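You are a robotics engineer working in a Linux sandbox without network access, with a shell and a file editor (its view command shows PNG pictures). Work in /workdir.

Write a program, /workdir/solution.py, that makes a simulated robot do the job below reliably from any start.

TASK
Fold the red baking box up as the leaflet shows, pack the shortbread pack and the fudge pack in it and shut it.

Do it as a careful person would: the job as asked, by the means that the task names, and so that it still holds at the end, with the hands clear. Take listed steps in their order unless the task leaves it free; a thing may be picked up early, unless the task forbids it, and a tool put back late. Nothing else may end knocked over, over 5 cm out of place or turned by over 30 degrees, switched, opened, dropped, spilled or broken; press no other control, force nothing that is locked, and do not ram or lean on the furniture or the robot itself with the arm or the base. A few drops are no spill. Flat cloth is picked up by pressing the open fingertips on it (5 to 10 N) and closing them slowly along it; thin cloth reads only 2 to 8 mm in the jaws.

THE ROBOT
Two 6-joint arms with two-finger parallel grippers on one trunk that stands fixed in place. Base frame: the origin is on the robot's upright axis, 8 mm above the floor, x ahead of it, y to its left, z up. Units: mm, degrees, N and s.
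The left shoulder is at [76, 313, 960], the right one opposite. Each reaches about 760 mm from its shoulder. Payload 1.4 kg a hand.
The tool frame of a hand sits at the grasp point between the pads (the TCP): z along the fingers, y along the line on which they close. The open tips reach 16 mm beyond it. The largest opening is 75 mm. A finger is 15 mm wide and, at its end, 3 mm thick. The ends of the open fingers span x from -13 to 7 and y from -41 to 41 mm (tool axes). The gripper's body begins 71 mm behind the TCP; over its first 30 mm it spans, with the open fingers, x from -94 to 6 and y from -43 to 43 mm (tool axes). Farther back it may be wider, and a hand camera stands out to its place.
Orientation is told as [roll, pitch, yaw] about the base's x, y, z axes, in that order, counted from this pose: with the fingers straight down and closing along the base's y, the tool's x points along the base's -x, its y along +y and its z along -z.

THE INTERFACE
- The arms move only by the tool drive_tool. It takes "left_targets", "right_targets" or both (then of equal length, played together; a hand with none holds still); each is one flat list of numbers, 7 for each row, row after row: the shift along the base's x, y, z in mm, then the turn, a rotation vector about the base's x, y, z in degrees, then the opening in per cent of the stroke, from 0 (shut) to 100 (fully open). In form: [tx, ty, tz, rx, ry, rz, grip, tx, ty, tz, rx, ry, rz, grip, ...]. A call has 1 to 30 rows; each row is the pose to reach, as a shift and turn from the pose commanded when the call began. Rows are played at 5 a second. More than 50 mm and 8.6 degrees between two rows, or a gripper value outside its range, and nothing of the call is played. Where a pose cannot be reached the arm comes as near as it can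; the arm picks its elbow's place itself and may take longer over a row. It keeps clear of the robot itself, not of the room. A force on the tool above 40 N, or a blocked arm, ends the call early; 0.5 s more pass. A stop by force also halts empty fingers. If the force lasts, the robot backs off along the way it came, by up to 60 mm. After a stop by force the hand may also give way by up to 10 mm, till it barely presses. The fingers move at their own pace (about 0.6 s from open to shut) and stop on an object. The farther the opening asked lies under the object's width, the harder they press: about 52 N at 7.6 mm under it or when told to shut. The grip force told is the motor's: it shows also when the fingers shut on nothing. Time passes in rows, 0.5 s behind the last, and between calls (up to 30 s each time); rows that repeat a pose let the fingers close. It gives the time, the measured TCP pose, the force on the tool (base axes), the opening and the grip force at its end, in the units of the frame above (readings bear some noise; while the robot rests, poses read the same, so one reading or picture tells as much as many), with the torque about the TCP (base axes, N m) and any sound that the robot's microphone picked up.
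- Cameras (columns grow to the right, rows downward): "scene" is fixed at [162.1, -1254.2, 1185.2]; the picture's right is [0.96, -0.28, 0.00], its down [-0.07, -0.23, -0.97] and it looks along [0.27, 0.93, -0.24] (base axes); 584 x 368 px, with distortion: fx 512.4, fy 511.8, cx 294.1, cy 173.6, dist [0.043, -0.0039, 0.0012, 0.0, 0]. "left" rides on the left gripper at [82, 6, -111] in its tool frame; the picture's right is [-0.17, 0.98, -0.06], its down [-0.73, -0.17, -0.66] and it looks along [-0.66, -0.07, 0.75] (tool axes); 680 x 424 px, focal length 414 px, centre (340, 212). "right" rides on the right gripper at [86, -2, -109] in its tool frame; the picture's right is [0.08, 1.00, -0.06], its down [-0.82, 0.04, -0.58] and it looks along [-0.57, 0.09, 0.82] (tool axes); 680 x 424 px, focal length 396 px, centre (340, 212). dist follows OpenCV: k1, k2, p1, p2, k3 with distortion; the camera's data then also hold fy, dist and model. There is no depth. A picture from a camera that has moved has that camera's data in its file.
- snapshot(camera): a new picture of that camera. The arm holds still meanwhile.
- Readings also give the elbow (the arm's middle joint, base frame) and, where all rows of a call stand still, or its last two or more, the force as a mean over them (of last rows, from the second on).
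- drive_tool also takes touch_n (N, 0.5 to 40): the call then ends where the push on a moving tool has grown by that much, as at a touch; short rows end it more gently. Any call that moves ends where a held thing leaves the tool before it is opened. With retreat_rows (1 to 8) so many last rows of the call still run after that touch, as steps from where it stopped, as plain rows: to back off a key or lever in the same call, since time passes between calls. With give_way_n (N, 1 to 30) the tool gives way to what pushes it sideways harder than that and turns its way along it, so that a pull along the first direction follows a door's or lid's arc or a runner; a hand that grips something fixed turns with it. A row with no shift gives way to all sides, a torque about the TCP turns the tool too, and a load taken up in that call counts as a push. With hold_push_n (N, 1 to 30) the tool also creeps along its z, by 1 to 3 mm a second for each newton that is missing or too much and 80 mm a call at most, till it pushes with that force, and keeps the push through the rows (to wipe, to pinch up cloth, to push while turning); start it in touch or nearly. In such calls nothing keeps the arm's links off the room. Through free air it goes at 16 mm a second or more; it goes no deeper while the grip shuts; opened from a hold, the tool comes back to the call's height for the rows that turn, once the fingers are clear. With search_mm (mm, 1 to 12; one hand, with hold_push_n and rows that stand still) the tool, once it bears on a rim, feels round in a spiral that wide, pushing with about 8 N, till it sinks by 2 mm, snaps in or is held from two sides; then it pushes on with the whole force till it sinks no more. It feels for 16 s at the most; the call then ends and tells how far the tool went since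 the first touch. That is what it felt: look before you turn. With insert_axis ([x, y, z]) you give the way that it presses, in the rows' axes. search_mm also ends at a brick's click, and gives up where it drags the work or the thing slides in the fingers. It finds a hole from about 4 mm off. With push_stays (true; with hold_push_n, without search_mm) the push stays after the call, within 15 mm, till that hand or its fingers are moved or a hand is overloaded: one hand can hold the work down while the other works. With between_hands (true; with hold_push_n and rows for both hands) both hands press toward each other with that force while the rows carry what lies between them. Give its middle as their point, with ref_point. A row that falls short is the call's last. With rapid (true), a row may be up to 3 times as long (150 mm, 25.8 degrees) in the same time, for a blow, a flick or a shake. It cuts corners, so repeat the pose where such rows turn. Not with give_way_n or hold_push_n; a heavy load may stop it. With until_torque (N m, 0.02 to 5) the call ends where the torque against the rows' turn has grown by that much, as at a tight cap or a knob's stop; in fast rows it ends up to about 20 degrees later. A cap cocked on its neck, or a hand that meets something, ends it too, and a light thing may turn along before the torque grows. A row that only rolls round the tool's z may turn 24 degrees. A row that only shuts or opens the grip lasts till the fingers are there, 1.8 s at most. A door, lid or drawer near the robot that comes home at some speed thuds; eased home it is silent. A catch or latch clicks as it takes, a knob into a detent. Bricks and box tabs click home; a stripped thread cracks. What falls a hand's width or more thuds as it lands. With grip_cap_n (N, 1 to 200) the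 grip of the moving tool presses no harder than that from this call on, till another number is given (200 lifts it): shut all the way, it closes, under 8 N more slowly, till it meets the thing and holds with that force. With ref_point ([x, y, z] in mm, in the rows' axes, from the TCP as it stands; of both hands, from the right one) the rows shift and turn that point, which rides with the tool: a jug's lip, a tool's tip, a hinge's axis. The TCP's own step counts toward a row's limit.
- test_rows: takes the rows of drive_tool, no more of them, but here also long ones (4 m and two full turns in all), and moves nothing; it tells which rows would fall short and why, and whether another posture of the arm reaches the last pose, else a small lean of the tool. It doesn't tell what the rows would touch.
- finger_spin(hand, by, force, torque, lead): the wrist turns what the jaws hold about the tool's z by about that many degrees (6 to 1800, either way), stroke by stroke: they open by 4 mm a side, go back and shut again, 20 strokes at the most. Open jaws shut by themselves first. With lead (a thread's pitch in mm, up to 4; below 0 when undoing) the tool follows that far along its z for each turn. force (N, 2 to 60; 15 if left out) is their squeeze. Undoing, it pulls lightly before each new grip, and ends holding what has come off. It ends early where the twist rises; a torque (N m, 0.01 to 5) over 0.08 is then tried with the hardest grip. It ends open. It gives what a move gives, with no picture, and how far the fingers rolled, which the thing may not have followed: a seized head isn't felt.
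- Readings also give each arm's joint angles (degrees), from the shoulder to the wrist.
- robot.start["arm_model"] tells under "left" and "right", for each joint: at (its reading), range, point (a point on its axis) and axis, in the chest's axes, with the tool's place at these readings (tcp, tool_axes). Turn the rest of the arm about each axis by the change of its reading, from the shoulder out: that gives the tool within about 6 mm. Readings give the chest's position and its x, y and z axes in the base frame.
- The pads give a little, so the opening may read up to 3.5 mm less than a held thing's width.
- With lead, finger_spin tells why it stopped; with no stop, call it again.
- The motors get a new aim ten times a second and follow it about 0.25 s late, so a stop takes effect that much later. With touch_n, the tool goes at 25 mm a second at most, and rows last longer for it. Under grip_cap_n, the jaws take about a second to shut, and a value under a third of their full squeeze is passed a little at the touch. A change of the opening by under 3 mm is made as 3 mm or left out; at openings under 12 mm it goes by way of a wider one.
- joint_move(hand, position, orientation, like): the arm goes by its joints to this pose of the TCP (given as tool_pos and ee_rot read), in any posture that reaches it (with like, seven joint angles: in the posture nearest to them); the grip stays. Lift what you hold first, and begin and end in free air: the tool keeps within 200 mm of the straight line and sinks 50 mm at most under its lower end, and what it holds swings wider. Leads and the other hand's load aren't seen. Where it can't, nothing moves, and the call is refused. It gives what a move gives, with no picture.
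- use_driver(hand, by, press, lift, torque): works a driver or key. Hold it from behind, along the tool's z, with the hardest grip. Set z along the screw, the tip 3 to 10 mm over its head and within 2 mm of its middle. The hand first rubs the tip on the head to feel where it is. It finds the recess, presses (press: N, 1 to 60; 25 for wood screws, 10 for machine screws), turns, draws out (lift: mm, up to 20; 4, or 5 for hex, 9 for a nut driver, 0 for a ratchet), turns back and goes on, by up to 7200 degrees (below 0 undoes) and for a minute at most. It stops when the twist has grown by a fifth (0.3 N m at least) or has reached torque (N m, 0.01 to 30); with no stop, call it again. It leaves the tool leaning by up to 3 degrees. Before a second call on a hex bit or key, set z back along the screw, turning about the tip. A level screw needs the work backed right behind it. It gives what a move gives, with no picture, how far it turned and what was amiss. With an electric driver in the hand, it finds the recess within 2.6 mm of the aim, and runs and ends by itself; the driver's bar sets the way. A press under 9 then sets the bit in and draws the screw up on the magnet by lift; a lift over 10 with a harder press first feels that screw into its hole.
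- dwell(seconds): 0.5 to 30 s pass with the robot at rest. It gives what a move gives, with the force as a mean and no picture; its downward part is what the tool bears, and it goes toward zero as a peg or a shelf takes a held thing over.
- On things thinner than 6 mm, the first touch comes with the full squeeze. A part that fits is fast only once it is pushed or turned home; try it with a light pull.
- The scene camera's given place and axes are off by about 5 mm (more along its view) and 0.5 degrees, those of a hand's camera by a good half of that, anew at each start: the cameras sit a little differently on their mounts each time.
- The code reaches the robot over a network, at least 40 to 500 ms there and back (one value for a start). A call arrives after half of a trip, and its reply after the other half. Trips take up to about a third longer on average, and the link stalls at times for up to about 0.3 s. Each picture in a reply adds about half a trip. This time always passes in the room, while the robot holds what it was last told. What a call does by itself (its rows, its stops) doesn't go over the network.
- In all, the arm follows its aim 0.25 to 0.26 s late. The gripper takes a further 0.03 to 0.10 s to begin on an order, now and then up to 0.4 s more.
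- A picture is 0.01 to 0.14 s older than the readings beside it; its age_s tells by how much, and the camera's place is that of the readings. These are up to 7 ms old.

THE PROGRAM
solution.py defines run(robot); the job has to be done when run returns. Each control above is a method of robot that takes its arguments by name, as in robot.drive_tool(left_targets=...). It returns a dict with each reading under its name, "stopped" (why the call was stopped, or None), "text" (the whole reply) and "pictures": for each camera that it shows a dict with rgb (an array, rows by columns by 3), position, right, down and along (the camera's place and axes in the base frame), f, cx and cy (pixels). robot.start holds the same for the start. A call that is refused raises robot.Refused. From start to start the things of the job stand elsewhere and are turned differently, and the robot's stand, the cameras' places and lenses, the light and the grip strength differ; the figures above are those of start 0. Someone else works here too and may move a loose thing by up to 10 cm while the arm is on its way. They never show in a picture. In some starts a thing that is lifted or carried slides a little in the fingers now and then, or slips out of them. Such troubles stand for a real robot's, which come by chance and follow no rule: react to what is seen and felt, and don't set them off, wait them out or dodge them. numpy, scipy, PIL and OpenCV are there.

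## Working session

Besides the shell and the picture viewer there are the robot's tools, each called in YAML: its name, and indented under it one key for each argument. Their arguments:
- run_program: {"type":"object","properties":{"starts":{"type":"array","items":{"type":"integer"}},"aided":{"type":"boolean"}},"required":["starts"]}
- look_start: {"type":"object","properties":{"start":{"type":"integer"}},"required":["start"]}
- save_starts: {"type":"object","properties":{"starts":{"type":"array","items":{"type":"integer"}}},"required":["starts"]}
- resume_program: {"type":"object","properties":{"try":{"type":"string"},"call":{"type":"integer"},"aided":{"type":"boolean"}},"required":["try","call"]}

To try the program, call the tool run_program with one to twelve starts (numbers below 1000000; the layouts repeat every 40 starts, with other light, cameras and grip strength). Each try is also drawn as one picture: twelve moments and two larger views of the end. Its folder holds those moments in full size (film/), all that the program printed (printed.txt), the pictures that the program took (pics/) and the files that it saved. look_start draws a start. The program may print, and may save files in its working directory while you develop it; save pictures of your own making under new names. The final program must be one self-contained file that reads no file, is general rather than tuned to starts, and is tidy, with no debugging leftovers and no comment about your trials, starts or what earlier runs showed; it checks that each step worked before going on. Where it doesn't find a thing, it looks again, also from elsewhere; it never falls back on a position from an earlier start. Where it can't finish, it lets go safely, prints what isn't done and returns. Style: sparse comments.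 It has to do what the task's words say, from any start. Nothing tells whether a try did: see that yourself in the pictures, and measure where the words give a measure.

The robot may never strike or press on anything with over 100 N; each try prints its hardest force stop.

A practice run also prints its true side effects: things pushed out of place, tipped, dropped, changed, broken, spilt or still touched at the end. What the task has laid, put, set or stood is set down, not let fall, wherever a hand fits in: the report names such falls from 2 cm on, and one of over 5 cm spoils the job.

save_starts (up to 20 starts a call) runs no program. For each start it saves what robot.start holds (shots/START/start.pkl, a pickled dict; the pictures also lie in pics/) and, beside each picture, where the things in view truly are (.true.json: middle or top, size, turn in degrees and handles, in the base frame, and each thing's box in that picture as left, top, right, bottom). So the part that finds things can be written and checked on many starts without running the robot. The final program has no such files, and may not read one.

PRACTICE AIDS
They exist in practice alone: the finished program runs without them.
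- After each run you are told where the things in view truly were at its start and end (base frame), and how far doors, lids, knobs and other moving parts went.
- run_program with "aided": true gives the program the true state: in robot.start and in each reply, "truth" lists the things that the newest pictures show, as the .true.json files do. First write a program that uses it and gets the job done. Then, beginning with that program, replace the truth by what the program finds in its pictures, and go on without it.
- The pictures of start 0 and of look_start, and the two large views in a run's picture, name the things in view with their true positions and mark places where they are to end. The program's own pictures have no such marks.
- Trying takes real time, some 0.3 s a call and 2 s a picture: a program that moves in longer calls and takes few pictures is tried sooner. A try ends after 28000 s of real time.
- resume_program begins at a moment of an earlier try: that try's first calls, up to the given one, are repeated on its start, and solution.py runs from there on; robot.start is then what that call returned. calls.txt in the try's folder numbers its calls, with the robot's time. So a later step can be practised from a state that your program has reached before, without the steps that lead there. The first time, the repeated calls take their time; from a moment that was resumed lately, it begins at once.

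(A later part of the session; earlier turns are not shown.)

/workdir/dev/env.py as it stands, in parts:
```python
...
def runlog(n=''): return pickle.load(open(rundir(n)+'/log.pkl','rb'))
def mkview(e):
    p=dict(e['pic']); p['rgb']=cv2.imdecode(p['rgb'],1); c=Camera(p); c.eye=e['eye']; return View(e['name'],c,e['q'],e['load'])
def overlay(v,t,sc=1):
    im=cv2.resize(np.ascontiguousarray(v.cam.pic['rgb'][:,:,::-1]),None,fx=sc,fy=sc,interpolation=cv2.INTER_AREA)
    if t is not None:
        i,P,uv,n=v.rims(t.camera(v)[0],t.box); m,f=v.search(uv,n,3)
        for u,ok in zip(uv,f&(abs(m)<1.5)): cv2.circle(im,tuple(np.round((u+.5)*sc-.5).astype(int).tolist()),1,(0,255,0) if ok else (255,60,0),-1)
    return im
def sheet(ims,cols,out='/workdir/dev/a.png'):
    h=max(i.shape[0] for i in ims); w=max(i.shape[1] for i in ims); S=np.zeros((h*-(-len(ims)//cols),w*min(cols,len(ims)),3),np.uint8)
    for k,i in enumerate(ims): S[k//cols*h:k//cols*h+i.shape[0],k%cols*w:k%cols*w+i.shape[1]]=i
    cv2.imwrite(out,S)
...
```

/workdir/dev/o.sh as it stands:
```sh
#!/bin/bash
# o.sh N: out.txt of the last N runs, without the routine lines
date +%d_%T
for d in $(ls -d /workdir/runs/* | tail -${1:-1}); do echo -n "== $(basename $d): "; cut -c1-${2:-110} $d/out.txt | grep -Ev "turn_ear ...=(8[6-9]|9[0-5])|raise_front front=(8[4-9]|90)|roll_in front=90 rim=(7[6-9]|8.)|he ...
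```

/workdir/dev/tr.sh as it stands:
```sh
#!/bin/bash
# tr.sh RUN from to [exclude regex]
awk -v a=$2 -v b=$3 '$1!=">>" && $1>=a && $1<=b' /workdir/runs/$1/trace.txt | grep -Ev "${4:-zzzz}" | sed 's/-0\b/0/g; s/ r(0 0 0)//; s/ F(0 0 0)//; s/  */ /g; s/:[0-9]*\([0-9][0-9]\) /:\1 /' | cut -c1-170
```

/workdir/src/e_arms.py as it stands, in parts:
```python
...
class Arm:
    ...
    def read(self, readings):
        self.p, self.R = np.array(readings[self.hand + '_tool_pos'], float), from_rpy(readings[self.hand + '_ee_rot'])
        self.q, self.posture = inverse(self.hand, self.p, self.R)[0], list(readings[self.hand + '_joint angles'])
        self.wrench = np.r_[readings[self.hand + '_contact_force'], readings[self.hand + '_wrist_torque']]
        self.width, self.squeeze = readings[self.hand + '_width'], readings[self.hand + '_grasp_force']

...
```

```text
truly, at the end (base frame, mm): red baking box middle [401.0, -29.0, 733.0], turned 2.0 degrees; shortbread pack middle [400.0, -59.0, 745.0], turned 2.0 degrees; fudge pack middle [399.0, 13.0, 745.0], turned -178.0 degrees; red baking box wall top middle [404.0, -117.0, 781.0], turned to 90.1 degrees (shut 90.0, open 0.0); red baking box front wall middle [404.0, -121.0, 757.0], turned to 89.4 degrees (shut 90.0, open 0.0); red baking box inner wall middle [404.0, -114.0, 758.0], turned to 89.1 degrees (shut 90.0, open 0.0); red baking box lid flap middle [404.0, -109.0, 760.0], turned to 87.1 degrees (shut 90.0, open 0.0); red baking box right front ear middle [462.0, -115.0, 758.0], turned to 89.6 degrees (shut 90.0, open 0.0); red baking box back wall middle [397.0, 63.0, 757.0], turned to 88.0 degrees (shut 90.0, open 0.0); red baking box right back ear middle [457.0, 62.0, 758.0], turned to 89.4 degrees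 (shut 90.0, open 0.0); red baking box lid middle [401.0, -22.0, 780.0], turned to 92.7 degrees (shut 90.0, open 0.0); red baking box left side middle [314.0, -32.0, 757.0], turned to 89.6 degrees (shut 90.0, open 0.0); red baking box left lid wing middle [320.0, -28.0, 762.0], turned to 94.8 degrees (shut 90.0, open 0.0)
truly, parts that move: red baking box left front ear turns from 90 (shut) to 0 (open) degrees: -0 at the start, -77.3 to 171.1 on the way, 89.6 at the end; red baking box right lid wing turns from 90 (shut) to 0 (open) degrees: 0 at the start, 0 to 172 on the way, 91.3 at the end; red baking box left side turns from 90 (shut) to 0 (open) degrees: 0 at the start, 0 to 160.9 on the way, 89.6 at the end; red baking box left back ear turns from 90 (shut) to 0 (open) degrees: 0 at the start, -77.3 to 172 on the way, 90.3 at the end; red baking box right back ear turns from 90 (shut) to 0 (open) degrees: 0 at the start, -43.7 to 172 on the way, 89.4 at the end; red baking box lid turns from 90 (shut) to 0 (open) degrees: -0 at the start, -1.6 to 92.7 on the way, 92.7 at the end; red baking box lid flap turns from 90 (shut) to 0 (open) degrees: 0 at the start, 0 to 116.8 on the way, 87.1 at the end; red baking box front wall turns from 90 (shut) to 0 (open) degrees: -0 at the start, -0.1 to 90.5 on the way, 89.4 at the end

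start 97: the program ran to its end; ended at 1015 s after 494 calls; force stops 0; side effects: none; picture: runs/093_start97/film.png
truly, at the start (base frame, mm): red baking box middle [387.0, -237.0, 735.0], turned -18.0 degrees; shortbread pack middle [433.0, -533.0, 743.0], turned 89.0 degrees; red baking box inside top [388.0, -236.0, 736.0], turned -18.0 degrees; fudge pack middle [337.0, 292.0, 743.0], turned -146.0 degrees; red baking box inner wall middle [336.0, -400.0, 735.0], turned to 0.0 degrees (shut 90.0, open 0.0); red baking box wall top middle [344.0, -374.0, 735.0], turned to -0.0 degrees (shut 90.0, open 0.0); red baking box left front ear middle [246.0, -316.0, 735.0], turned to -0.0 degrees (shut 90.0, open 0.0); red baking box front wall middle [352.0, -348.0, 735.0], turned to -0.0 degrees (shut 90.0, open 0.0); red baking box lid flap middle [487.0, 79.0, 735.0], turned to 0.0 degrees (shut 90.0, open 0.0); red baking box left lid wing middle [360.0, 12.0, 735.0], turned to 0.0 degrees (shut 90.0, open 0.0)
truly, at the end (base frame, mm): red baking box middle [383.0, -23.0, 735.0], turned 0.0 degrees; shortbread pack middle [383.0, -52.0, 746.0], turned 180.0 degrees; red baking box inside top [383.0, -21.0, 736.0], turned 0.0 degrees; fudge pack middle [381.0, 17.0, 746.0], turned 180.0 degrees; red baking box wall top middle [382.0, -111.0, 783.0], turned to 90.1 degrees (shut 90.0, open 0.0); red baking box front wall middle [382.0, -115.0, 759.0], turned to 89.4 degrees (shut 90.0, open 0.0); red baking box inner wall middle [383.0, -108.0, 759.0], turned to 89.0 degrees (shut 90.0, open 0.0); red baking box lid flap middle [383.0, -103.0, 762.0], turned to 87.4 degrees (shut 90.0, open 0.0); red baking box right front ear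 middle [440.0, -112.0, 759.0], turned to 89.6 degrees (shut 90.0, open 0.0); red baking box back wall middle [384.0, 70.0, 759.0], turned to 88.1 degrees (shut 90.0, open 0.0); christmas card middle [687.0, -568.0, 774.0], turned 49.0 degrees; red baking box right back ear middle [444.0, 65.0, 759.0], turned to 89.4 degrees (shut 90.0, open 0.0); red baking box lid middle [383.0, -16.0, 782.0], turned to 92.4 degrees (shut 90.0, open 0.0); red baking box left side middle [297.0, -22.0, 759.0], turned to 90.0 degrees (shut 90.0, open 0.0); red baking box left lid wing middle [303.0, -19.0, 763.0], turned to 94.3 degrees (shut 90.0, open 0.0)
truly, parts that move: red baking box inner wall turns from 90 (shut) to 0 (open) degrees: 0 at the start, 0 to 109.5 on the way, 89 at the end; red baking box wall top turns from 90 (shut) to 0 (open) degrees: -0 at the start, -0 to 97.3 on the way, 90.1 at the end; red baking box left front ear turns from 90 (shut) to 0 (open) degrees: -0 at the start, -78.5 to 172 on the way, 89.6 at the end; red baking box front wall turns from 90 (shut) to 0 (open) degrees: -0 at the start, -0.1 to 90.5 on the way, 89.4 at the end; red baking box lid flap turns from 90 (shut) to 0 (open) degrees: 0 at the start, 0 to 115.8 on the way, 87.4 at the end; red baking box left lid wing turns from 90 (shut) to 0 (open) degrees: 0 at the start, 0 to 172 on the way, 94.3 at the end; red baking box left side turns from 90 (shut) to 0 (open) degrees: 0 at the start, 0 to 161.2 on the way, 90 at the end; red baking box back wall turns from 90 (shut) to 0 (open) degrees: -0 at the start, -0 to 90.5 on the way, 88.1 at the end

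start 98: the program ran to its end; ended at 942 s after 497 calls; force stops 0; side effects: none; picture: runs/093_start98/film.png
truly, at the start (base frame, mm): red baking box middle [404.0, 76.0, 733.0], turned 167.0 degrees; shortbread pack middle [440.0, -348.0, 742.0], turned 147.0 degrees; red baking box inside top [404.0, 74.0, 735.0], turned 167.0 degrees; fudge pack middle [482.0, 417.0, 742.0], turned 98.0 degrees; red baking box lid middle [354.0, -145.0, 733.0], turned to 0.0 degrees (shut 90.0, open 0.0); red baking box back wall middle [379.0, -37.0, 733.0], turned to -0.0 degrees (shut 90.0, open 0.0); red baking box right lid wing middle [255.0, -126.0, 733.0], turned to 0.0 degrees (shut 90.0, open 0.0); red baking box right back ear middle [271.0, -12.0, 733.0], turned to 0.0 degrees (shut 90.0, open 0.0); red baking box left lid wing middle [452.0, -170.0, 733.0], turned to 0.0 degrees (shut 90.0, open 0.0); red baking box left back ear middle [486.0, -61.0, 733.0], turned to 0.0 degrees (shut 90.0, open 0.0); red baking box lid flap middle [331.0, -248.0, 733.0], turned to 0.0 degrees (shut 90.0, open 0.0); red baking box right side middle [296.0, 100.0, 733.0], turned to 0.0 degrees (shut 90.0, open 0.0); red baking box right front ear middle [323.0, 215.0, 733.0], turned to -0.0 degrees (shut 90.0, open 0.0); red baking box front wall middle [430.0, 189.0, 733.0], turned to -0.0 degrees (shut 90.0, open 0.0); red baking box left side middle [512.0, 51.0, 733.0], turned to 0.0 degrees (shut 90.0, open 0.0); red baking box wall top middle [436.0, 215.0, 733.0], turned to -0.0 degrees (shut 90.0, open 0.0)
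truly, at the end (base frame, mm): red baking box middle [390.0, 38.0, 733.0], turned -179.0 degrees; red baking box wall top middle [388.0, 127.0, 781.0], turned to 89.5 degrees (shut 90.0, open 0.0); red baking box front wall middle [388.0, 130.0, 758.0], turned to 89.4 degrees (shut 90.0, open 0.0); red baking box lid flap middle [388.0, 119.0, 761.0], turned to 88.6 degrees (shut 90.0, open 0.0); red baking box back wall middle [392.0, -54.0, 758.0], turned to 89.0 degrees (shut 90.0, open 0.0); red baking box right back ear middle [332.0, -50.0, 758.0], turned to 92.6 degrees (shut 90.0, open 0.0); christmas card middle [709.0, -584.0, 779.0], turned -71.0 degrees; red baking box lid middle [390.0, 33.0, 781.0], turned to 91.3 degrees (shut 90.0, open 0.0); red baking box right lid wing middle [309.0, 34.0, 762.0], turned to 94.3 degrees (shut 90.0, open 0.0); red baking box right side middle [303.0, 37.0, 758.0], turned to 89.2 degrees (shut 90.0, open 0.0); red baking box left lid wing middle [470.0, 37.0, 762.0], turned to 94.0 degrees (shut 90.0, open 0.0); red baking box left side middle [477.0, 40.0, 758.0], turned to 89.2 degrees (shut 90.0, open 0.0)
truly, parts that move: red baking box lid turns from 90 (shut) to 0 (open) degrees: 0 at the start, -1.9 to 91.3 on the way, 91.3 at the end; red baking box back wall turns from 90 (shut) to 0 (open) degrees: -0 at the start, -0 to 90.6 on the way, 89 at the end; red baking box right lid wing turns from 90 (shut) to 0 (open) degrees: 0 at the start, 0 to 172 on the way, 94.3 at the end; red baking box right back ear turns from 90 (shut) to 0 (open) degrees: 0 at the start, -42.4 to 172 on the way, 92.6 at the end; red baking box left lid wing turns from 90 (shut) to 0 (open) degrees: 0 at the start, 0 to 172 on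 the way, 94 at the end; red baking box left back ear turns from 90 (shut) to 0 (open) degrees: 0 at the start, -45.5 to 171.7 on the way, 89.5 at the end; red baking box lid flap turns from 90 (shut) to 0 (open) degrees: 0 at the start, 0 to 114.8 on the way, 88.6 at the end; red baking box right side turns from 90 (shut) to 0 (open) degrees: 0 at the start, 0 to 151.5 on the way, 89.2 at the end

start 99: the program ran to its end; ended at 936 s after 518 calls; force stops 0; side effects: none; picture: runs/093_start99/film.png
truly, at the start (base frame, mm): red baking box middle [531.0, 50.0, 744.0], turned -157.0 degrees; shortbread pack middle [558.0, -388.0, 752.0], turned 58.0 degrees; red baking box inside top [532.0, 48.0, 745.0], turned -157.0 degrees; fudge pack middle [449.0, 380.0, 752.0], turned -179.0 degrees; red baking box right front ear middle [383.0, 115.0, 744.0], turned to -0.0 degrees (shut 90.0, open 0.0); red baking box inner wall middle [465.0, 206.0, 744.0], turned to 0.0 degrees (shut 90.0, open 0.0); red baking box wall top middle [475.0, 182.0, 744.0], turned to -0.0 degrees (shut 90.0, open 0.0); red baking box front wall middle [486.0, 156.0, 744.0], turned to -0.0 degrees (shut 90.0, open 0.0); red baking box right side middle [429.0, 7.0, 744.0], turned to 0.0 degrees (shut 90.0, open 0.0); red baking box left front ear middle [587.0, 201.0, 744.0], turned to -0.0 degrees (shut 90.0, open 0.0); red baking box right back ear middle [475.0, -99.0, 744.0], turned to 0.0 degrees (shut 90.0, open 0.0); red baking box left side middle [633.0, 93.0, 744.0], turned to 0.0 degrees (shut 90.0, open 0.0); red baking box right lid wing middle [528.0, -201.0, 744.0], turned to 0.0 degrees (shut 90.0, open 0.0); red baking box back wall middle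 [576.0, -57.0, 744.0], turned to -0.0 degrees (shut 90.0, open 0.0)
truly, at the end (base frame, mm): red baking box wall top middle [392.0, 121.0, 792.0], turned to 88.6 degrees (shut 90.0, open 0.0); red baking box front wall middle [392.0, 124.0, 768.0], turned to 89.4 degrees (shut 90.0, open 0.0); red baking box inner wall middle [392.0, 117.0, 768.0], turned to 90.5 degrees (shut 90.0, open 0.0); red baking box lid flap middle [392.0, 113.0, 772.0], turned to 87.7 degrees (shut 90.0, open 0.0); red baking box back wall middle [393.0, -60.0, 768.0], turned to 87.9 degrees (shut 90.0, open 0.0); red baking box lid middle [393.0, 25.0, 792.0], turned to 92.0 degrees (shut 90.0, open 0.0); red baking box right side middle [306.0, 32.0, 768.0], turned to 89.2 degrees (shut 90.0, open 0.0); red baking box right lid wing middle [312.0, 28.0, 773.0], turned to 92.9 degrees (shut 90.0, open 0.0)
truly, parts that move: red baking box right front ear turns from 90 (shut) to 0 (open) degrees: -0 at the start, -71.5 to 171.1 on the way, 89.6 at the end; red baking box inner wall turns from 90 (shut) to 0 (open) degrees: 0 at the start, 0 to 108.6 on the way, 90.5 at the end; red baking box wall top turns from 90 (shut) to 0 (open) degrees: -0 at the start, -0 to 97.3 on the way, 88.6 at the end; red baking box front wall turns from 90 (shut) to 0 (open) degrees: -0 at the start, -0.1 to 90.5 on the way, 89.4 at the end; red baking box right side turns from 90 (shut) to 0 (open) degrees: 0 at the start, 0 to 160.3 on the way, 89.2 at the end; red baking box left front ear turns from 90 (shut) to 0 (open) degrees: -0 at the start, -39 to 169.3 on the way, 89.6 at the end; red baking box right back ear turns from 90 (shut) to 0 (open) degrees: 0 at the start, -71.5 to 172 on the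 way, 89.6 at the end; red baking box left side turns from 90 (shut) to 0 (open) degrees: 0 at the start, 0 to 150.7 on the way, 89.2 at the end

start 100: the program ran to its end; ended at 898 s after 508 calls; force stops 0; side effects: none; picture: runs/093_start100/film.png
truly, at the start (base frame, mm): red baking box middle [465.0, 38.0, 750.0], turned 27.0 degrees; shortbread pack middle [473.0, -370.0, 758.0], turned -173.0 degrees; red baking box inside top [464.0, 40.0, 751.0], turned 27.0 degrees; fudge pack middle [595.0, 271.0, 758.0], turned 13.0 degrees; red baking box lid flap middle [314.0, 334.0, 750.0], turned to 0.0 degrees (shut 90.0, open 0.0); red baking box left front ear middle [419.0, -117.0, 750.0], turned to -0.0 degrees (shut 90.0, open 0.0); red baking box left side middle [366.0, -12.0, 750.0], turned to 0.0 degrees (shut 90.0, open 0.0); red baking box lid middle [362.0, 240.0, 750.0], turned to 0.0 degrees (shut 90.0, open 0.0); red baking box right lid wing middle [450.0, 288.0, 750.0], turned to 0.0 degrees (shut 90.0, open 0.0); red baking box left lid wing middle [271.0, 197.0, 750.0], turned to 0.0 degrees (shut 90.0, open 0.0); red baking box front wall middle [517.0, -65.0, 750.0], turned to -0.0 degrees (shut 90.0, open 0.0); red baking box wall top middle [530.0, -89.0, 750.0], turned to -0.0 degrees (shut 90.0, open 0.0); red baking box left back ear middle [314.0, 91.0, 750.0], turned to 0.0 degrees (shut 90.0, open 0.0); red baking box inner wall middle [542.0, -113.0, 750.0], turned to 0.0 degrees (shut 90.0, open 0.0); red baking box back wall middle [412.0, 141.0, 750.0], turned to -0.0 degrees (shut 90.0, open 0.0); red baking box right back ear middle [511.0, 191.0, 750.0], turned to 0.0 degrees (shut 90.0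, open 0.0)
truly, at the end (base frame, mm): red baking box middle [376.0, -38.0, 750.0], turned 0.0 degrees; shortbread pack middle [376.0, -68.0, 761.0], turned -180.0 degrees; fudge pack middle [377.0, 4.0, 761.0], turned -1.0 degrees; red baking box wall top middle [376.0, -126.0, 798.0], turned to 89.7 degrees (shut 90.0, open 0.0); red baking box front wall middle [376.0, -129.0, 774.0], turned to 89.4 degrees (shut 90.0, open 0.0); red baking box inner wall middle [376.0, -122.0, 774.0], turned to 89.4 degrees (shut 90.0, open 0.0); red baking box lid flap middle [376.0, -118.0, 777.0], turned to 88.4 degrees (shut 90.0, open 0.0); red baking box right front ear middle [434.0, -126.0, 774.0], turned to 89.6 degrees (shut 90.0, open 0.0); red baking box back wall middle [377.0, 55.0, 774.0], turned to 88.8 degrees (shut 90.0, open 0.0); red baking box right back ear middle [436.0, 50.0, 774.0], turned to 90.3 degrees (shut 90.0, open 0.0); red baking box lid middle [377.0, -32.0, 797.0], turned to 91.5 degrees (shut 90.0, open 0.0); red baking box left side middle [290.0, -37.0, 774.0], turned to 89.2 degrees (shut 90.0, open 0.0); red baking box right lid wing middle [457.0, -35.0, 778.0], turned to 93.1 degrees (shut 90.0, open 0.0); red baking box right side middle [463.0, -38.0, 774.0], turned to 89.2 degrees (shut 90.0, open 0.0)
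truly, parts that move: red baking box lid flap turns from 90 (shut) to 0 (open) degrees: 0 at the start, 0 to 114.8 on the way, 88.4 at the end; red baking box left front ear turns from 90 (shut) to 0 (open) degrees: -0 at the start, -68.9 to 172 on the way, 89.6 at the end; red baking box left side turns from 90 (shut) to 0 (open) degrees: 0 at the start, 0 to 159.3 on the way, 89.2 at the end; red baking box lid turns from 90 (shut) to 0 (open) degrees: 0 at the start, -1.9 to 91.5 on the way, 91.5 at the end; red baking box right lid wing turns from 90 (shut) to 0 (open) degrees: 0 at the start, 0 to 172 on the way, 93.1 at the end; red baking box left lid wing turns from 90 (shut) to 0 (open) degrees: 0 at the start, 0 to 172 on the way, 93.3 at the end; red baking box front wall turns from 90 (shut) to 0 (open) degrees: -0 at the start, -0.1 to 90.5 on the way, 89.4 at the end; red baking box wall top turns from 90 (shut) to 0 (open) degrees: -0 at the start, -0 to 98.3 on the way, 89.7 at the end

start 101: the program ran to its end; ended at 999 s after 532 calls; force stops 0; side effects: none; picture: runs/093_start101/film.png
truly, at the start (base frame, mm): red baking box middle [397.0, 25.0, 743.0], turned 11.0 degrees; shortbread pack middle [512.0, 355.0, 752.0], turned -16.0 degrees; red baking box inside top [397.0, 27.0, 745.0], turned 11.0 degrees; fudge pack middle [450.0, -400.0, 752.0], turned 174.0 degrees; red baking box left back ear middle [266.0, 116.0, 743.0], turned to 0.0 degrees (shut 90.0, open 0.0); red baking box back wall middle [374.0, 139.0, 743.0], turned to -0.0 degrees (shut 90.0, open 0.0); red baking box left lid wing middle [253.0, 230.0, 743.0], turned to 0.0 degrees (shut 90.0, open 0.0); red baking box lid middle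 [352.0, 247.0, 743.0], turned to 0.0 degrees (shut 90.0, open 0.0); red baking box left side middle [289.0, 3.0, 743.0], turned to 0.0 degrees (shut 90.0, open 0.0); red baking box right back ear middle [483.0, 160.0, 743.0], turned to 0.0 degrees (shut 90.0, open 0.0); red baking box right lid wing middle [450.0, 270.0, 743.0], turned to 0.0 degrees (shut 90.0, open 0.0); red baking box lid flap middle [331.0, 351.0, 743.0], turned to 0.0 degrees (shut 90.0, open 0.0); red baking box right side middle [506.0, 47.0, 743.0], turned to 0.0 degrees (shut 90.0, open 0.0); red baking box left front ear middle [312.0, -112.0, 743.0], turned to -0.0 degrees (shut 90.0, open 0.0); red baking box front wall middle [420.0, -88.0, 743.0], turned to -0.0 degrees (shut 90.0, open 0.0); red baking box wall top middle [425.0, -115.0, 743.0], turned to -0.0 degrees (shut 90.0, open 0.0)
truly, at the end (base frame, mm): red baking box middle [393.0, -22.0, 743.0], turned 4.0 degrees; shortbread pack middle [390.0, 17.0, 755.0], turned 4.0 degrees; fudge pack middle [394.0, -52.0, 755.0], turned -176.0 degrees; red baking box wall top middle [399.0, -111.0, 791.0], turned to 89.5 degrees (shut 90.0, open 0.0); red baking box left front ear middle [341.0, -114.0, 768.0], turned to 89.6 degrees (shut 90.0, open 0.0); red baking box inner wall middle [398.0, -107.0, 768.0], turned to 89.6 degrees (shut 90.0, open 0.0); red baking box lid flap middle [398.0, -102.0, 771.0], turned to 86.7 degrees (shut 90.0, open 0.0); red baking box right front ear middle [456.0, -107.0, 768.0], turned to 89.6 degrees (shut 90.0, open 0.0); red baking box back wall middle [387.0, 70.0, 767.0], turned to 87.4 degrees (shut 90.0, open 0.0); red baking box right back ear middle [447.0, 70.0, 768.0], turned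 to 89.4 degrees (shut 90.0, open 0.0); red baking box left side middle [306.0, -28.0, 767.0], turned to 89.2 degrees (shut 90.0, open 0.0); red baking box lid middle [392.0, -15.0, 791.0], turned to 92.9 degrees (shut 90.0, open 0.0)
truly, parts that move: red baking box left back ear turns from 90 (shut) to 0 (open) degrees: 0 at the start, -74 to 172 on the way, 89.4 at the end; red baking box back wall turns from 90 (shut) to 0 (open) degrees: -0 at the start, -0 to 90.5 on the way, 87.4 at the end; red baking box left lid wing turns from 90 (shut) to 0 (open) degrees: 0 at the start, 0 to 172 on the way, 92.9 at the end; red baking box lid turns from 90 (shut) to 0 (open) degrees: 0 at the start, -2 to 92.9 on the way, 92.9 at the end; red baking box left side turns from 90 (shut) to 0 (open) degrees: 0 at the start, 0 to 160.5 on the way, 89.2 at the end; red baking box right back ear turns from 90 (shut) to 0 (open) degrees: 0 at the start, -29.3 to 171.1 on the way, 89.4 at the end; red baking box right lid wing turns from 90 (shut) to 0 (open) degrees: 0 at the start, 0 to 172 on the way, 93 at the end; red baking box lid flap turns from 90 (shut) to 0 (open) degrees: 0 at the start, 0 to 123.6 on the way, 86.7 at the end

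start 102: the program ran to its end; ended at 1079 s after 511 calls; force stops 0; side effects: none; picture: runs/093_start102/film.png
truly, at the start (base frame, mm): red baking box middle [532.0, -30.0, 741.0], turned 158.0 degrees; shortbread pack middle [539.0, -513.0, 750.0], turned 125.0 degrees; red baking box inside top [532.0, -32.0, 743.0], turned 158.0 degrees; fudge pack middle [479.0, 289.0, 750.0], turned 56.0 degrees; red baking box right side middle [429.0, 11.0, 741.0], turned to 0.0 degrees (shut 90.0, open 0.0); red baking box right front ear middle [473.0, 120.0, 741.0], turned to -0.0 degrees (shut 90.0, open 0.0); red baking box right back ear middle [387.0, -96.0, 741.0], turned to 0.0 degrees (shut 90.0, open 0.0); red baking box lid flap middle [410.0, -339.0, 741.0], turned to 0.0 degrees (shut 90.0, open 0.0); red baking box front wall middle [575.0, 78.0, 741.0], turned to -0.0 degrees (shut 90.0, open 0.0); red baking box wall top middle [585.0, 103.0, 741.0], turned to -0.0 degrees (shut 90.0, open 0.0); red baking box inner wall middle [595.0, 128.0, 741.0], turned to 0.0 degrees (shut 90.0, open 0.0); red baking box back wall middle [490.0, -138.0, 741.0], turned to -0.0 degrees (shut 90.0, open 0.0); red baking box right lid wing middle [354.0, -206.0, 741.0], turned to 0.0 degrees (shut 90.0, open 0.0); red baking box lid middle [449.0, -240.0, 741.0], turned to 0.0 degrees (shut 90.0, open 0.0); red baking box left side middle [635.0, -71.0, 741.0], turned to 0.0 degrees (shut 90.0, open 0.0); red baking box left lid wing middle [541.0, -280.0, 741.0], turned to 0.0 degrees (shut 90.0, open 0.0)
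truly, at the end (base frame, mm): red baking box wall top middle [404.0, 115.0, 789.0], turned to 89.5 degrees (shut 90.0, open 0.0); red baking box front wall middle [404.0, 118.0, 765.0], turned to 89.4 degrees (shut 90.0, open 0.0); red baking box lid flap middle [403.0, 107.0, 768.0], turned to 86.5 degrees (shut 90.0, open 0.0); red baking box back wall middle [400.0, -66.0, 765.0], turned to 87.4 degrees (shut 90.0, open 0.0); red baking box right side middle [315.0, 28.0, 765.0], turned to 90.0 degrees (shut 90.0, open 0.0); red baking box lid middle [402.0, 19.0, 788.0], turned to 93.2 degrees (shut 90.0, open 0.0); red baking box right lid wing middle [321.0, 24.0, 769.0], turned to 95.1 degrees (shut 90.0, open 0.0)
truly, parts that move: red baking box right side turns from 90 (shut) to 0 (open) degrees: 0 at the start, 0 to 161.2 on the way, 90 at the end; red baking box right front ear turns from 90 (shut) to 0 (open) degrees: -0 at the start, -78.6 to 172 on the way, 89.6 at the end; red baking box right back ear turns from 90 (shut) to 0 (open) degrees: 0 at the start, -78.5 to 172 on the way, 89.4 at the end; red baking box lid flap turns from 90 (shut) to 0 (open) degrees: 0 at the start, 0 to 109.9 on the way, 86.5 at the end; red baking box front wall turns from 90 (shut) to 0 (open) degrees: -0 at the start, -0.1 to 90.5 on the way, 89.4 at the end; red baking box wall top turns from 90 (shut) to 0 (open) degrees: -0 at the start, -0 to 97.4 on the way, 89.5 at the end; red baking box inner wall turns from 90 (shut) to 0 (open) degrees: 0 at the start, 0 to 109.8 on the way, 89.7 at the end; red baking box back wall turns from 90 (shut) to 0 (open) degrees: -0 at the start, -0 to 90.6 on the way, 87.4 at the end

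start 103: the program ran to its end; ended at 1051 s after 535 calls; force stops 0; side effects: none; picture: runs/093_start103/film.png
truly, at the start (base frame, mm): red baking box middle [435.0, -276.0, 749.0], turned -24.0 degrees; shortbread pack middle [301.0, -526.0, 758.0], turned -132.0 degrees; red baking box inside top [436.0, -274.0, 751.0], turned -24.0 degrees; fudge pack middle [611.0, 232.0, 758.0], turned 28.0 degrees; red baking box left front ear middle [286.0, -337.0, 749.0], turned to -0.0 degrees (shut 90.0, open 0.0); red baking box wall top middle [377.0, -406.0, 749.0], turned to -0.0 degrees (shut 90.0, open 0.0); red baking box inner wall middle [366.0, -431.0, 749.0], turned to 0.0 degrees (shut 90.0, open 0.0); red baking box front wall middle [388.0, -381.0, 749.0], turned to -0.0 degrees (shut 90.0, open 0.0); red baking box left side middle [334.0, -230.0, 749.0], turned to 0.0 degrees (shut 90.0, open 0.0); red baking box right front ear middle [488.0, -428.0, 749.0], turned to -0.0 degrees (shut 90.0, open 0.0); red baking box right side middle [536.0, -321.0, 749.0], turned to 0.0 degrees (shut 90.0, open 0.0); red baking box left back ear middle [382.0, -125.0, 749.0], turned to 0.0 degrees (shut 90.0, open 0.0); red baking box back wall middle [483.0, -170.0, 749.0], turned to -0.0 degrees (shut 90.0, open 0.0); red baking box right back ear middle [583.0, -216.0, 749.0], turned to 0.0 degrees (shut 90.0, open 0.0); red baking box left lid wing middle [437.0, -25.0, 749.0], turned to 0.0 degrees (shut 90.0, open 0.0); red baking box lid middle [528.0, -69.0, 749.0], turned to 0.0 degrees (shut 90.0, open 0.0)
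truly, at the end (base frame, mm): red baking box middle [385.0, -27.0, 749.0], turned 0.0 degrees; red baking box wall top middle [385.0, -116.0, 797.0], turned to 90.0 degrees (shut 90.0, open 0.0); red baking box front wall middle [385.0, -119.0, 773.0], turned to 89.4 degrees (shut 90.0, open 0.0); red baking box lid flap middle [385.0, -108.0, 775.0], turned to 87.8 degrees (shut 90.0, open 0.0); red baking box back wall middle [384.0, 65.0, 773.0], turned to 88.6 degrees (shut 90.0, open 0.0); christmas card middle [694.0, -595.0, 808.0], turned -91.0 degrees; red baking box right back ear middle [444.0, 61.0, 774.0], turned to 89.8 degrees (shut 90.0, open 0.0); red baking box lid middle [384.0, -21.0, 796.0], turned to 92.1 degrees (shut 90.0, open 0.0); red baking box left side middle [298.0, -28.0, 773.0], turned to 89.3 degrees (shut 90.0, open 0.0); red baking box left lid wing middle [304.0, -25.0, 777.0], turned to 94.1 degrees (shut 90.0, open 0.0); red baking box right lid wing middle [465.0, -24.0, 777.0], turned to 94.1 degrees (shut 90.0, open 0.0); red baking box right side middle [471.0, -27.0, 773.0], turned to 89.2 degrees (shut 90.0, open 0.0)
truly, parts that move: red baking box left front ear turns from 90 (shut) to 0 (open) degrees: -0 at the start, -54.4 to 172 on the way, 89.6 at the end; red baking box wall top turns from 90 (shut) to 0 (open) degrees: -0 at the start, -0 to 97.5 on the way, 90 at the end; red baking box inner wall turns from 90 (shut) to 0 (open) degrees: 0 at the start, 0 to 108.7 on the way, 89.2 at the end; red baking box front wall turns from 90 (shut) to 0 (open) degrees: -0 at the start, -0.1 to 90.5 on the way, 89.4 at the end; red baking box left side turns from 90 (shut) to 0 (open) degrees: 0 at the start, 0 to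 155.1 on the way, 89.3 at the end; red baking box right front ear turns from 90 (shut) to 0 (open) degrees: -0 at the start, -38 to 171 on the way, 89.6 at the end; red baking box right side turns from 90 (shut) to 0 (open) degrees: 0 at the start, 0 to 150.4 on the way, 89.2 at the end; red baking box left back ear turns from 90 (shut) to 0 (open) degrees: 0 at the start, -54.4 to 170.9 on the way, 90.2 at the end

start 104: the program ran to its end; ended at 920 s after 533 calls; force stops 0; side effects: none; picture: runs/093_start104/film.png
truly, at the start (base frame, mm): red baking box middle [490.0, -20.0, 750.0], turned 32.0 degrees; shortbread pack middle [656.0, -270.0, 759.0], turned -82.0 degrees; red baking box inside top [489.0, -19.0, 752.0], turned 32.0 degrees; fudge pack middle [554.0, 484.0, 759.0], turned -164.0 degrees; red baking box lid flap middle [315.0, 262.0, 750.0], turned to 0.0 degrees (shut 90.0, open 0.0); red baking box right lid wing middle [454.0, 228.0, 750.0], turned to 0.0 degrees (shut 90.0, open 0.0); red baking box left front ear middle [458.0, -178.0, 750.0], turned to -0.0 degrees (shut 90.0, open 0.0); red baking box lid middle [371.0, 172.0, 750.0], turned to -0.0 degrees (shut 90.0, open 0.0); red baking box left lid wing middle [283.0, 122.0, 750.0], turned to 0.0 degrees (shut 90.0, open 0.0); red baking box left side middle [396.0, -79.0, 750.0], turned to 0.0 degrees (shut 90.0, open 0.0)
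truly, at the end (base frame, mm): red baking box middle [392.0, -22.0, 750.0], turned 3.0 degrees; shortbread pack middle [393.0, -53.0, 762.0], turned -177.0 degrees; fudge pack middle [384.0, 18.0, 762.0], turned -177.0 degrees; red baking box wall top middle [397.0, -111.0, 798.0], turned to 89.7 degrees (shut 90.0, open 0.0); red baking box front wall middle [397.0, -114.0, 775.0], turned to 89.4 degrees (shut 90.0, open 0.0); red baking box inner wall middle [397.0, -107.0, 775.0], turned to 89.4 degrees (shut 90.0, open 0.0); red baking box lid flap middle [397.0, -103.0, 777.0], turned to 88.8 degrees (shut 90.0, open 0.0); red baking box right front ear middle [454.0, -107.0, 775.0], turned to 89.6 degrees (shut 90.0, open 0.0); red baking box back wall middle [387.0, 69.0, 775.0], turned to 89.2 degrees (shut 90.0, open 0.0); red baking box right back ear middle [447.0, 69.0, 775.0], turned to 89.7 degrees (shut 90.0, open 0.0); red baking box lid middle [392.0, -17.0, 798.0], turned to 91.3 degrees (shut 90.0, open 0.0); red baking box left side middle [305.0, -27.0, 775.0], turned to 89.2 degrees (shut 90.0, open 0.0); red baking box left lid wing middle [311.0, -24.0, 779.0], turned to 92.8 degrees (shut 90.0, open 0.0)
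truly, parts that move: red baking box lid flap turns from 90 (shut) to 0 (open) degrees: 0 at the start, 0 to 118.4 on the way, 88.8 at the end; red baking box right lid wing turns from 90 (shut) to 0 (open) degrees: 0 at the start, 0 to 172 on the way, 95 at the end; red baking box left front ear turns from 90 (shut) to 0 (open) degrees: -0 at the start, -40.5 to 170.5 on the way, 89.6 at the end; red baking box lid turns from 90 (shut) to 0 (open) degrees: -0 at the start, -2.2 to 91.3 on the way, 91.3 at the end; red baking box left lid wing turns from 90 (shut) to 0 (open) degrees: 0 at the start, 0 to 172 on the way, 92.8 at the end; red baking box left side turns from 90 (shut) to 0 (open) degrees: 0 at the start, 0 to 151.2 on the way, 89.2 at the end; red baking box back wall turns from 90 (shut) to 0 (open) degrees: -0 at the start, -0 to 90.5 on the way, 89.2 at the end; red baking box right back ear turns from 90 (shut) to 0 (open) degrees: 0 at the start, -29.8 to 172 on the way, 89.7 at the end
```

```bash
cd /workdir && sed -i 's/|bend flap=/|home_in:[0-9]* LOST|bend flap=/' dev/o.sh; dev/o.sh 12
```

```text
04_22:59:08
== 093_start100: edge 264 -2 box (467 42 752 27) off(-4 -3 -2 0)|36 slide (-88 -72 -27)(16 0 8)|49 slide (-21 -5 -8)(-5 -7 0)|1-RW=2|2-RW=4|3-RW=28|4+RW=72|442 look#73 l lay:1454 LOST (-4 -6 0 0)|END t=898 calls=508 pics=81|
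== 093_start101: edge 238 2 box (393 19 744 11) off(5 5 -1 0)|14 pick shortbread None|45 slide (-13 -48 -11)(9 7 3)|2-RW=50|1-LW=5|3-LW=44|4+LW=70|END t=999 calls=532 pics=80|
== 093_start102: edge 336 -2 box (530 -24 745 158) off(-4 5 -4 0)|34 slide (-134 53 21)(-23 7 -6)|47 slide (-25 3 6)(0 4 -2)|RS=90|3-LW=49|4+LW=71|END t=1078 calls=511 pics=80|
== 093_start103: edge 254 -13 box (435 -280 751 -24) off(-2 4 -2 0)|34 slide (-56 249 25)(15 -36 -7)|65 slide (-18 41 7)(-2 3 -1)|1-RW=0|2-RW=3|3-RW=28|4-RW=47|5+RW=71|END t=1051 calls=535 pics=83|
== 093_start104: edge 304 5 box (487 -24 751 32) off(5 2 -1 0)|18 slide (-108 -6 -32)(22 -1 11)|32 slide (-21 5 -10)(9 4 4)|47 draw_near |44 pick shortbread None|1-RW=4|2-RW=13|3-RW=34|4+RW=71|445 pick fudge None|452 pick fudge None|END t=920 calls=533 pics=84|
== 093_start93: edge 130 0 box (420 -54 736 27) off(2 0 -2 0)|34 slide (-39 24 -27)(14 0 6)|48 slide (-12 3 -6)(4 2 1)|272 look#49 l lift_lid:1734 (1 0 -1 0) flap=33/26|1-RW=6|3-RW=34|4+RW=74|END t=979 calls=511 pics=80|
== 093_start94: edge 330 7 box (499 -13 749 23) off(9 3 -3 1)|18 slide (-102 -16 -23)(15 -4 8)|32 slide (-10 10 -7)(7 6 2)|47 spot#19 fudge home_in:1258 (15 -31 -3) (674 -435 755)|49 spot#20 fudge home_in:1258 NONE (674 -435 755)|51 look#21 r examine:1272 LOST (4 5 -3 1)|56 look#23 r examine:1272 LOST (-1 5 -3 1)|49 examine fudge (261 -416 8 89) (258 -422 8 88 0 0)|56 draw_near |43 pick fudge None|63 spot#24 fudge home_in:1258 NONE (597 -420 755)|65 look#25 r examine:1272 LOST (-1 5 -3 1)|70 look#27 r examine:1272 LOST (-7 4 -3 1)|63 examine fudge (185 -399 8 84) (179 -404 8 84 0 0)|1-RW=4|2-RW=4|3-RW=8|4-RW=31|5+RW=70|435 pack_in (-6 -30 12 0)|453 pack_in (-6 43 12 179)|END t=1120 calls=525 pics=87|
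== 093_start95: edge 328 -5 box (506 14 745 -178) off(1 -2 1 0)|33 slide (-112 16 -3)(-16 3 -1)|47 slide (-20 8 1)(-1 -3 -1)|END t=1017 calls=480 pics=77|
== 093_start96: edge 296 10 box (472 -66 735 54) off(7 -8 -2 1)|51 slide (-90 35 -54)(25 -9 12)|66 slide (-16 11 -12)(16 2 3)|283 look#50 l lift_lid:1734 (8 -2 -2 0) flap=33/26|END t=975 calls=501 pics=78|
== 093_start97: edge 162 -7 box (385 -240 739 -17) off(1 4 -4 -1)|51 slide (-5 210 18)(5 -23 -4)|64 slide (-3 28 4)(2 8 0)|LS=90|END t=1015 calls=494 pics=79|
== 093_start98: edge 204 -5 box (395 77 737 167) off(-9 -1 -4 0)|34 slide (-16 -46 13)(-13 -2 -2)|LS=71|358 look#60 r pinch:1510 (-8 0 -2 1) LW=6/0|458 look#72 r lift_lid:1734 (-5 5 -2 1) flap=54/60|END t=942 calls=497 pics=76|
== 093_start99: edge 326 9 box (529 47 743 -157) off(-3 -2 1 0)|35 slide (-135 -16 -23)(-15 0 3)|48 slide (-16 4 -3)(5 -4 -1)|411 pick fudge None|END t=936 calls=518 pics=82|
```

```bash
cd /workdir && export OMP_NUM_THREADS=1; dev/tr.sh 093_start104 446 466; echo; dev/tr.sh 093_start99 411 424; echo; dev/tr.sh 093_start101 14 28; python3 - <<'E'
exec(open('dev/env.py').read())
L=runlog('093_start94')
sheet([overlay(mkview(L[i]),None,.6) for i in (19,20,24)],3)
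E
```

```text
446 travel:63 r (-62 -394 199) e(-1 0 0) |7 w75/0 
447 travel:63 l (154 489 94) e(0 1 0) |12 w75/0 
448 spot#74 fudge home_in:58 (1 -1 0) (554 484 759)
449 travel:63 l (189 497 60) e(0 -1 0) F(0 0 -1) |8 w75/0 
450 pick:01 l (183 497 19) e(-6 0 -12) r(0 1 0) F(0 0 3) |4 w75/0 
451 settle:44 l (196 499 45) e(8 2 14) r(0 -2 0) F(1 1 -4) |11 w75/0 
452 pick:11 l (187 497 52) e(-2 -1 -3) F(0 0 2) |9 w75/0 
453 withdraw:05 l (188 497 76) e(-1 -1 -2) F(-1 0 3) |6 w75/0 
454 travel:63 l (154 491 92) e(-1 1 -4) r(0 1 0) |12 w75/0 
455 spot#75 fudge home_in:58 (2 -1 -1) (554 484 759)
456 travel:63 l (190 498 60) e(0 1 -1) F(0 0 1) |7 w75/0 
457 pick:01 l (184 496 15) e(-6 -1 -16) r(0 2 0) F(0 0 4) |13 w75/0 
458 settle:44 l (192 497 38) e(3 0 7) F(1 0 -1) |3 w75/0 
459 pick:11 l (191 499 58) e(1 2 3) r(0 -1 0) F(0 0 -1) |4 w75/0 
460 withdraw:05 l (175 492 61) e(-14 -5 -18) r(-1 4 0) F(0 0 1) |4 w75/0 
461 travel:63 l (155 492 92) e(-1 1 -4) F(0 0 1) |12 w75/0 
462 spot#76 fudge home_in:58 (2 0 -1) (554 484 759)
463 travel:63 l (191 498 60) e(1 0 0) F(1 0 -2) |6 w75/0 
464 pick:01 l (187 498 27) e(-3 0 -5) r(0 1 0) F(1 0 -1) |5 w75/0 
465 settle:44 l (188 497 23) e(-2 -2 -9) F(0 0 2) |1 w75/0 
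466 pick:04 l (190 500 5) e(0 2 0) |13 w75/0 

411 travel:63 l (42 -393 197) e(1 0 -1) F(0 0 1) |4 w75/0 
412 travel:63 l (14 -370 79) e(1 0 0) F(0 0 1) |3 w75/0 
413 spot#69 fudge home_in:58 (1 -6 -1) (414 404 752)
414 travel:63 l (-22 -371 57) e(2 0 0) |5 w75/0 
415 pick:01 l (-22 -369 27) e(2 2 -1) |1 w75/0 
416 settle:44 l (-21 -371 27) e(3 0 -1) r(0 -1 0) |4 w75/0 
417 pick:04 l (-23 -369 0) e(1 2 -1) |2 w75/0 
418 close_on:28 l (-23 -372 4) e(0 -1 2) F(0 0 -1) |4 w53/0 
419 close_on:28 l (-23 -370 0) e(1 1 -2) |3 w23/0 
420 close_on:28 l (-23 -371 2) e(1 0 0) |2 w23/0 
421 pick:11 l (-22 -369 51) e(2 2 -1) |1 w75/0 
422 withdraw:05 l (-22 -371 78) e(2 0 0) F(0 0 1) |3 w75/0 
423 travel:63 l (13 -371 76) e(2 0 -1) F(0 0 1) |3 w75/0 
424 spot#70 fudge home_in:58 (-1 -3 -1) (329 414 752)

14 spot#10 shortbread survey:74 (-3 -5 0) (512 355 752)
14 spot#10 fudge survey:74 (-7 -5 0) (450 -400 752)
15 travel:63 r (-122 -425 199) e(2 -2 1) F(0 0 -1) |6 w75/0 
16 travel:63 l (146 318 78) e(1 -1 0) F(0 0 -1) |9 w75/0 
17 look#11 l home_in:57 (4 5 -1 0)
17 spot#11 shortbread home_in:58 (-2 -6 0) (512 355 752)
18 travel:63 l (178 303 58) e(1 2 1) |1 w75/0 
19 pick:01 l (177 301 29) e(0 0 1) |3 w75/0 
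20 pick:04 l (176 303 19) e(-1 2 17) F(1 0 -6) |9 w75/0 
21 pick:11 l (176 300 50) e(-1 -1 -2) r(0 1 0) |4 w75/0 
22 withdraw:05 l (175 302 74) e(-2 1 -4) r(0 1 0) F(0 0 1) |4 w75/0 
23 travel:63 l (145 317 75) e(-1 0 -2) r(0 1 0) |5 w75/0 
24 look#12 l home_in:57 (4 5 -1 0)
24 spot#12 shortbread home_in:58 (-2 -7 -1) (581 371 752)
25 travel:63 l (216 320 93) e(0 0 -1) |11 w75/0 
26 spot#13 shortbread home_in:58 (-2 -7 -1) (581 371 752)
27 travel:63 l (246 304 58) e(-1 1 -1) F(0 0 1) |8 w75/0 
28 pick:01 l (245 303 28) e(-2 0 -2) r(0 1 0) |2 w75/0 
```

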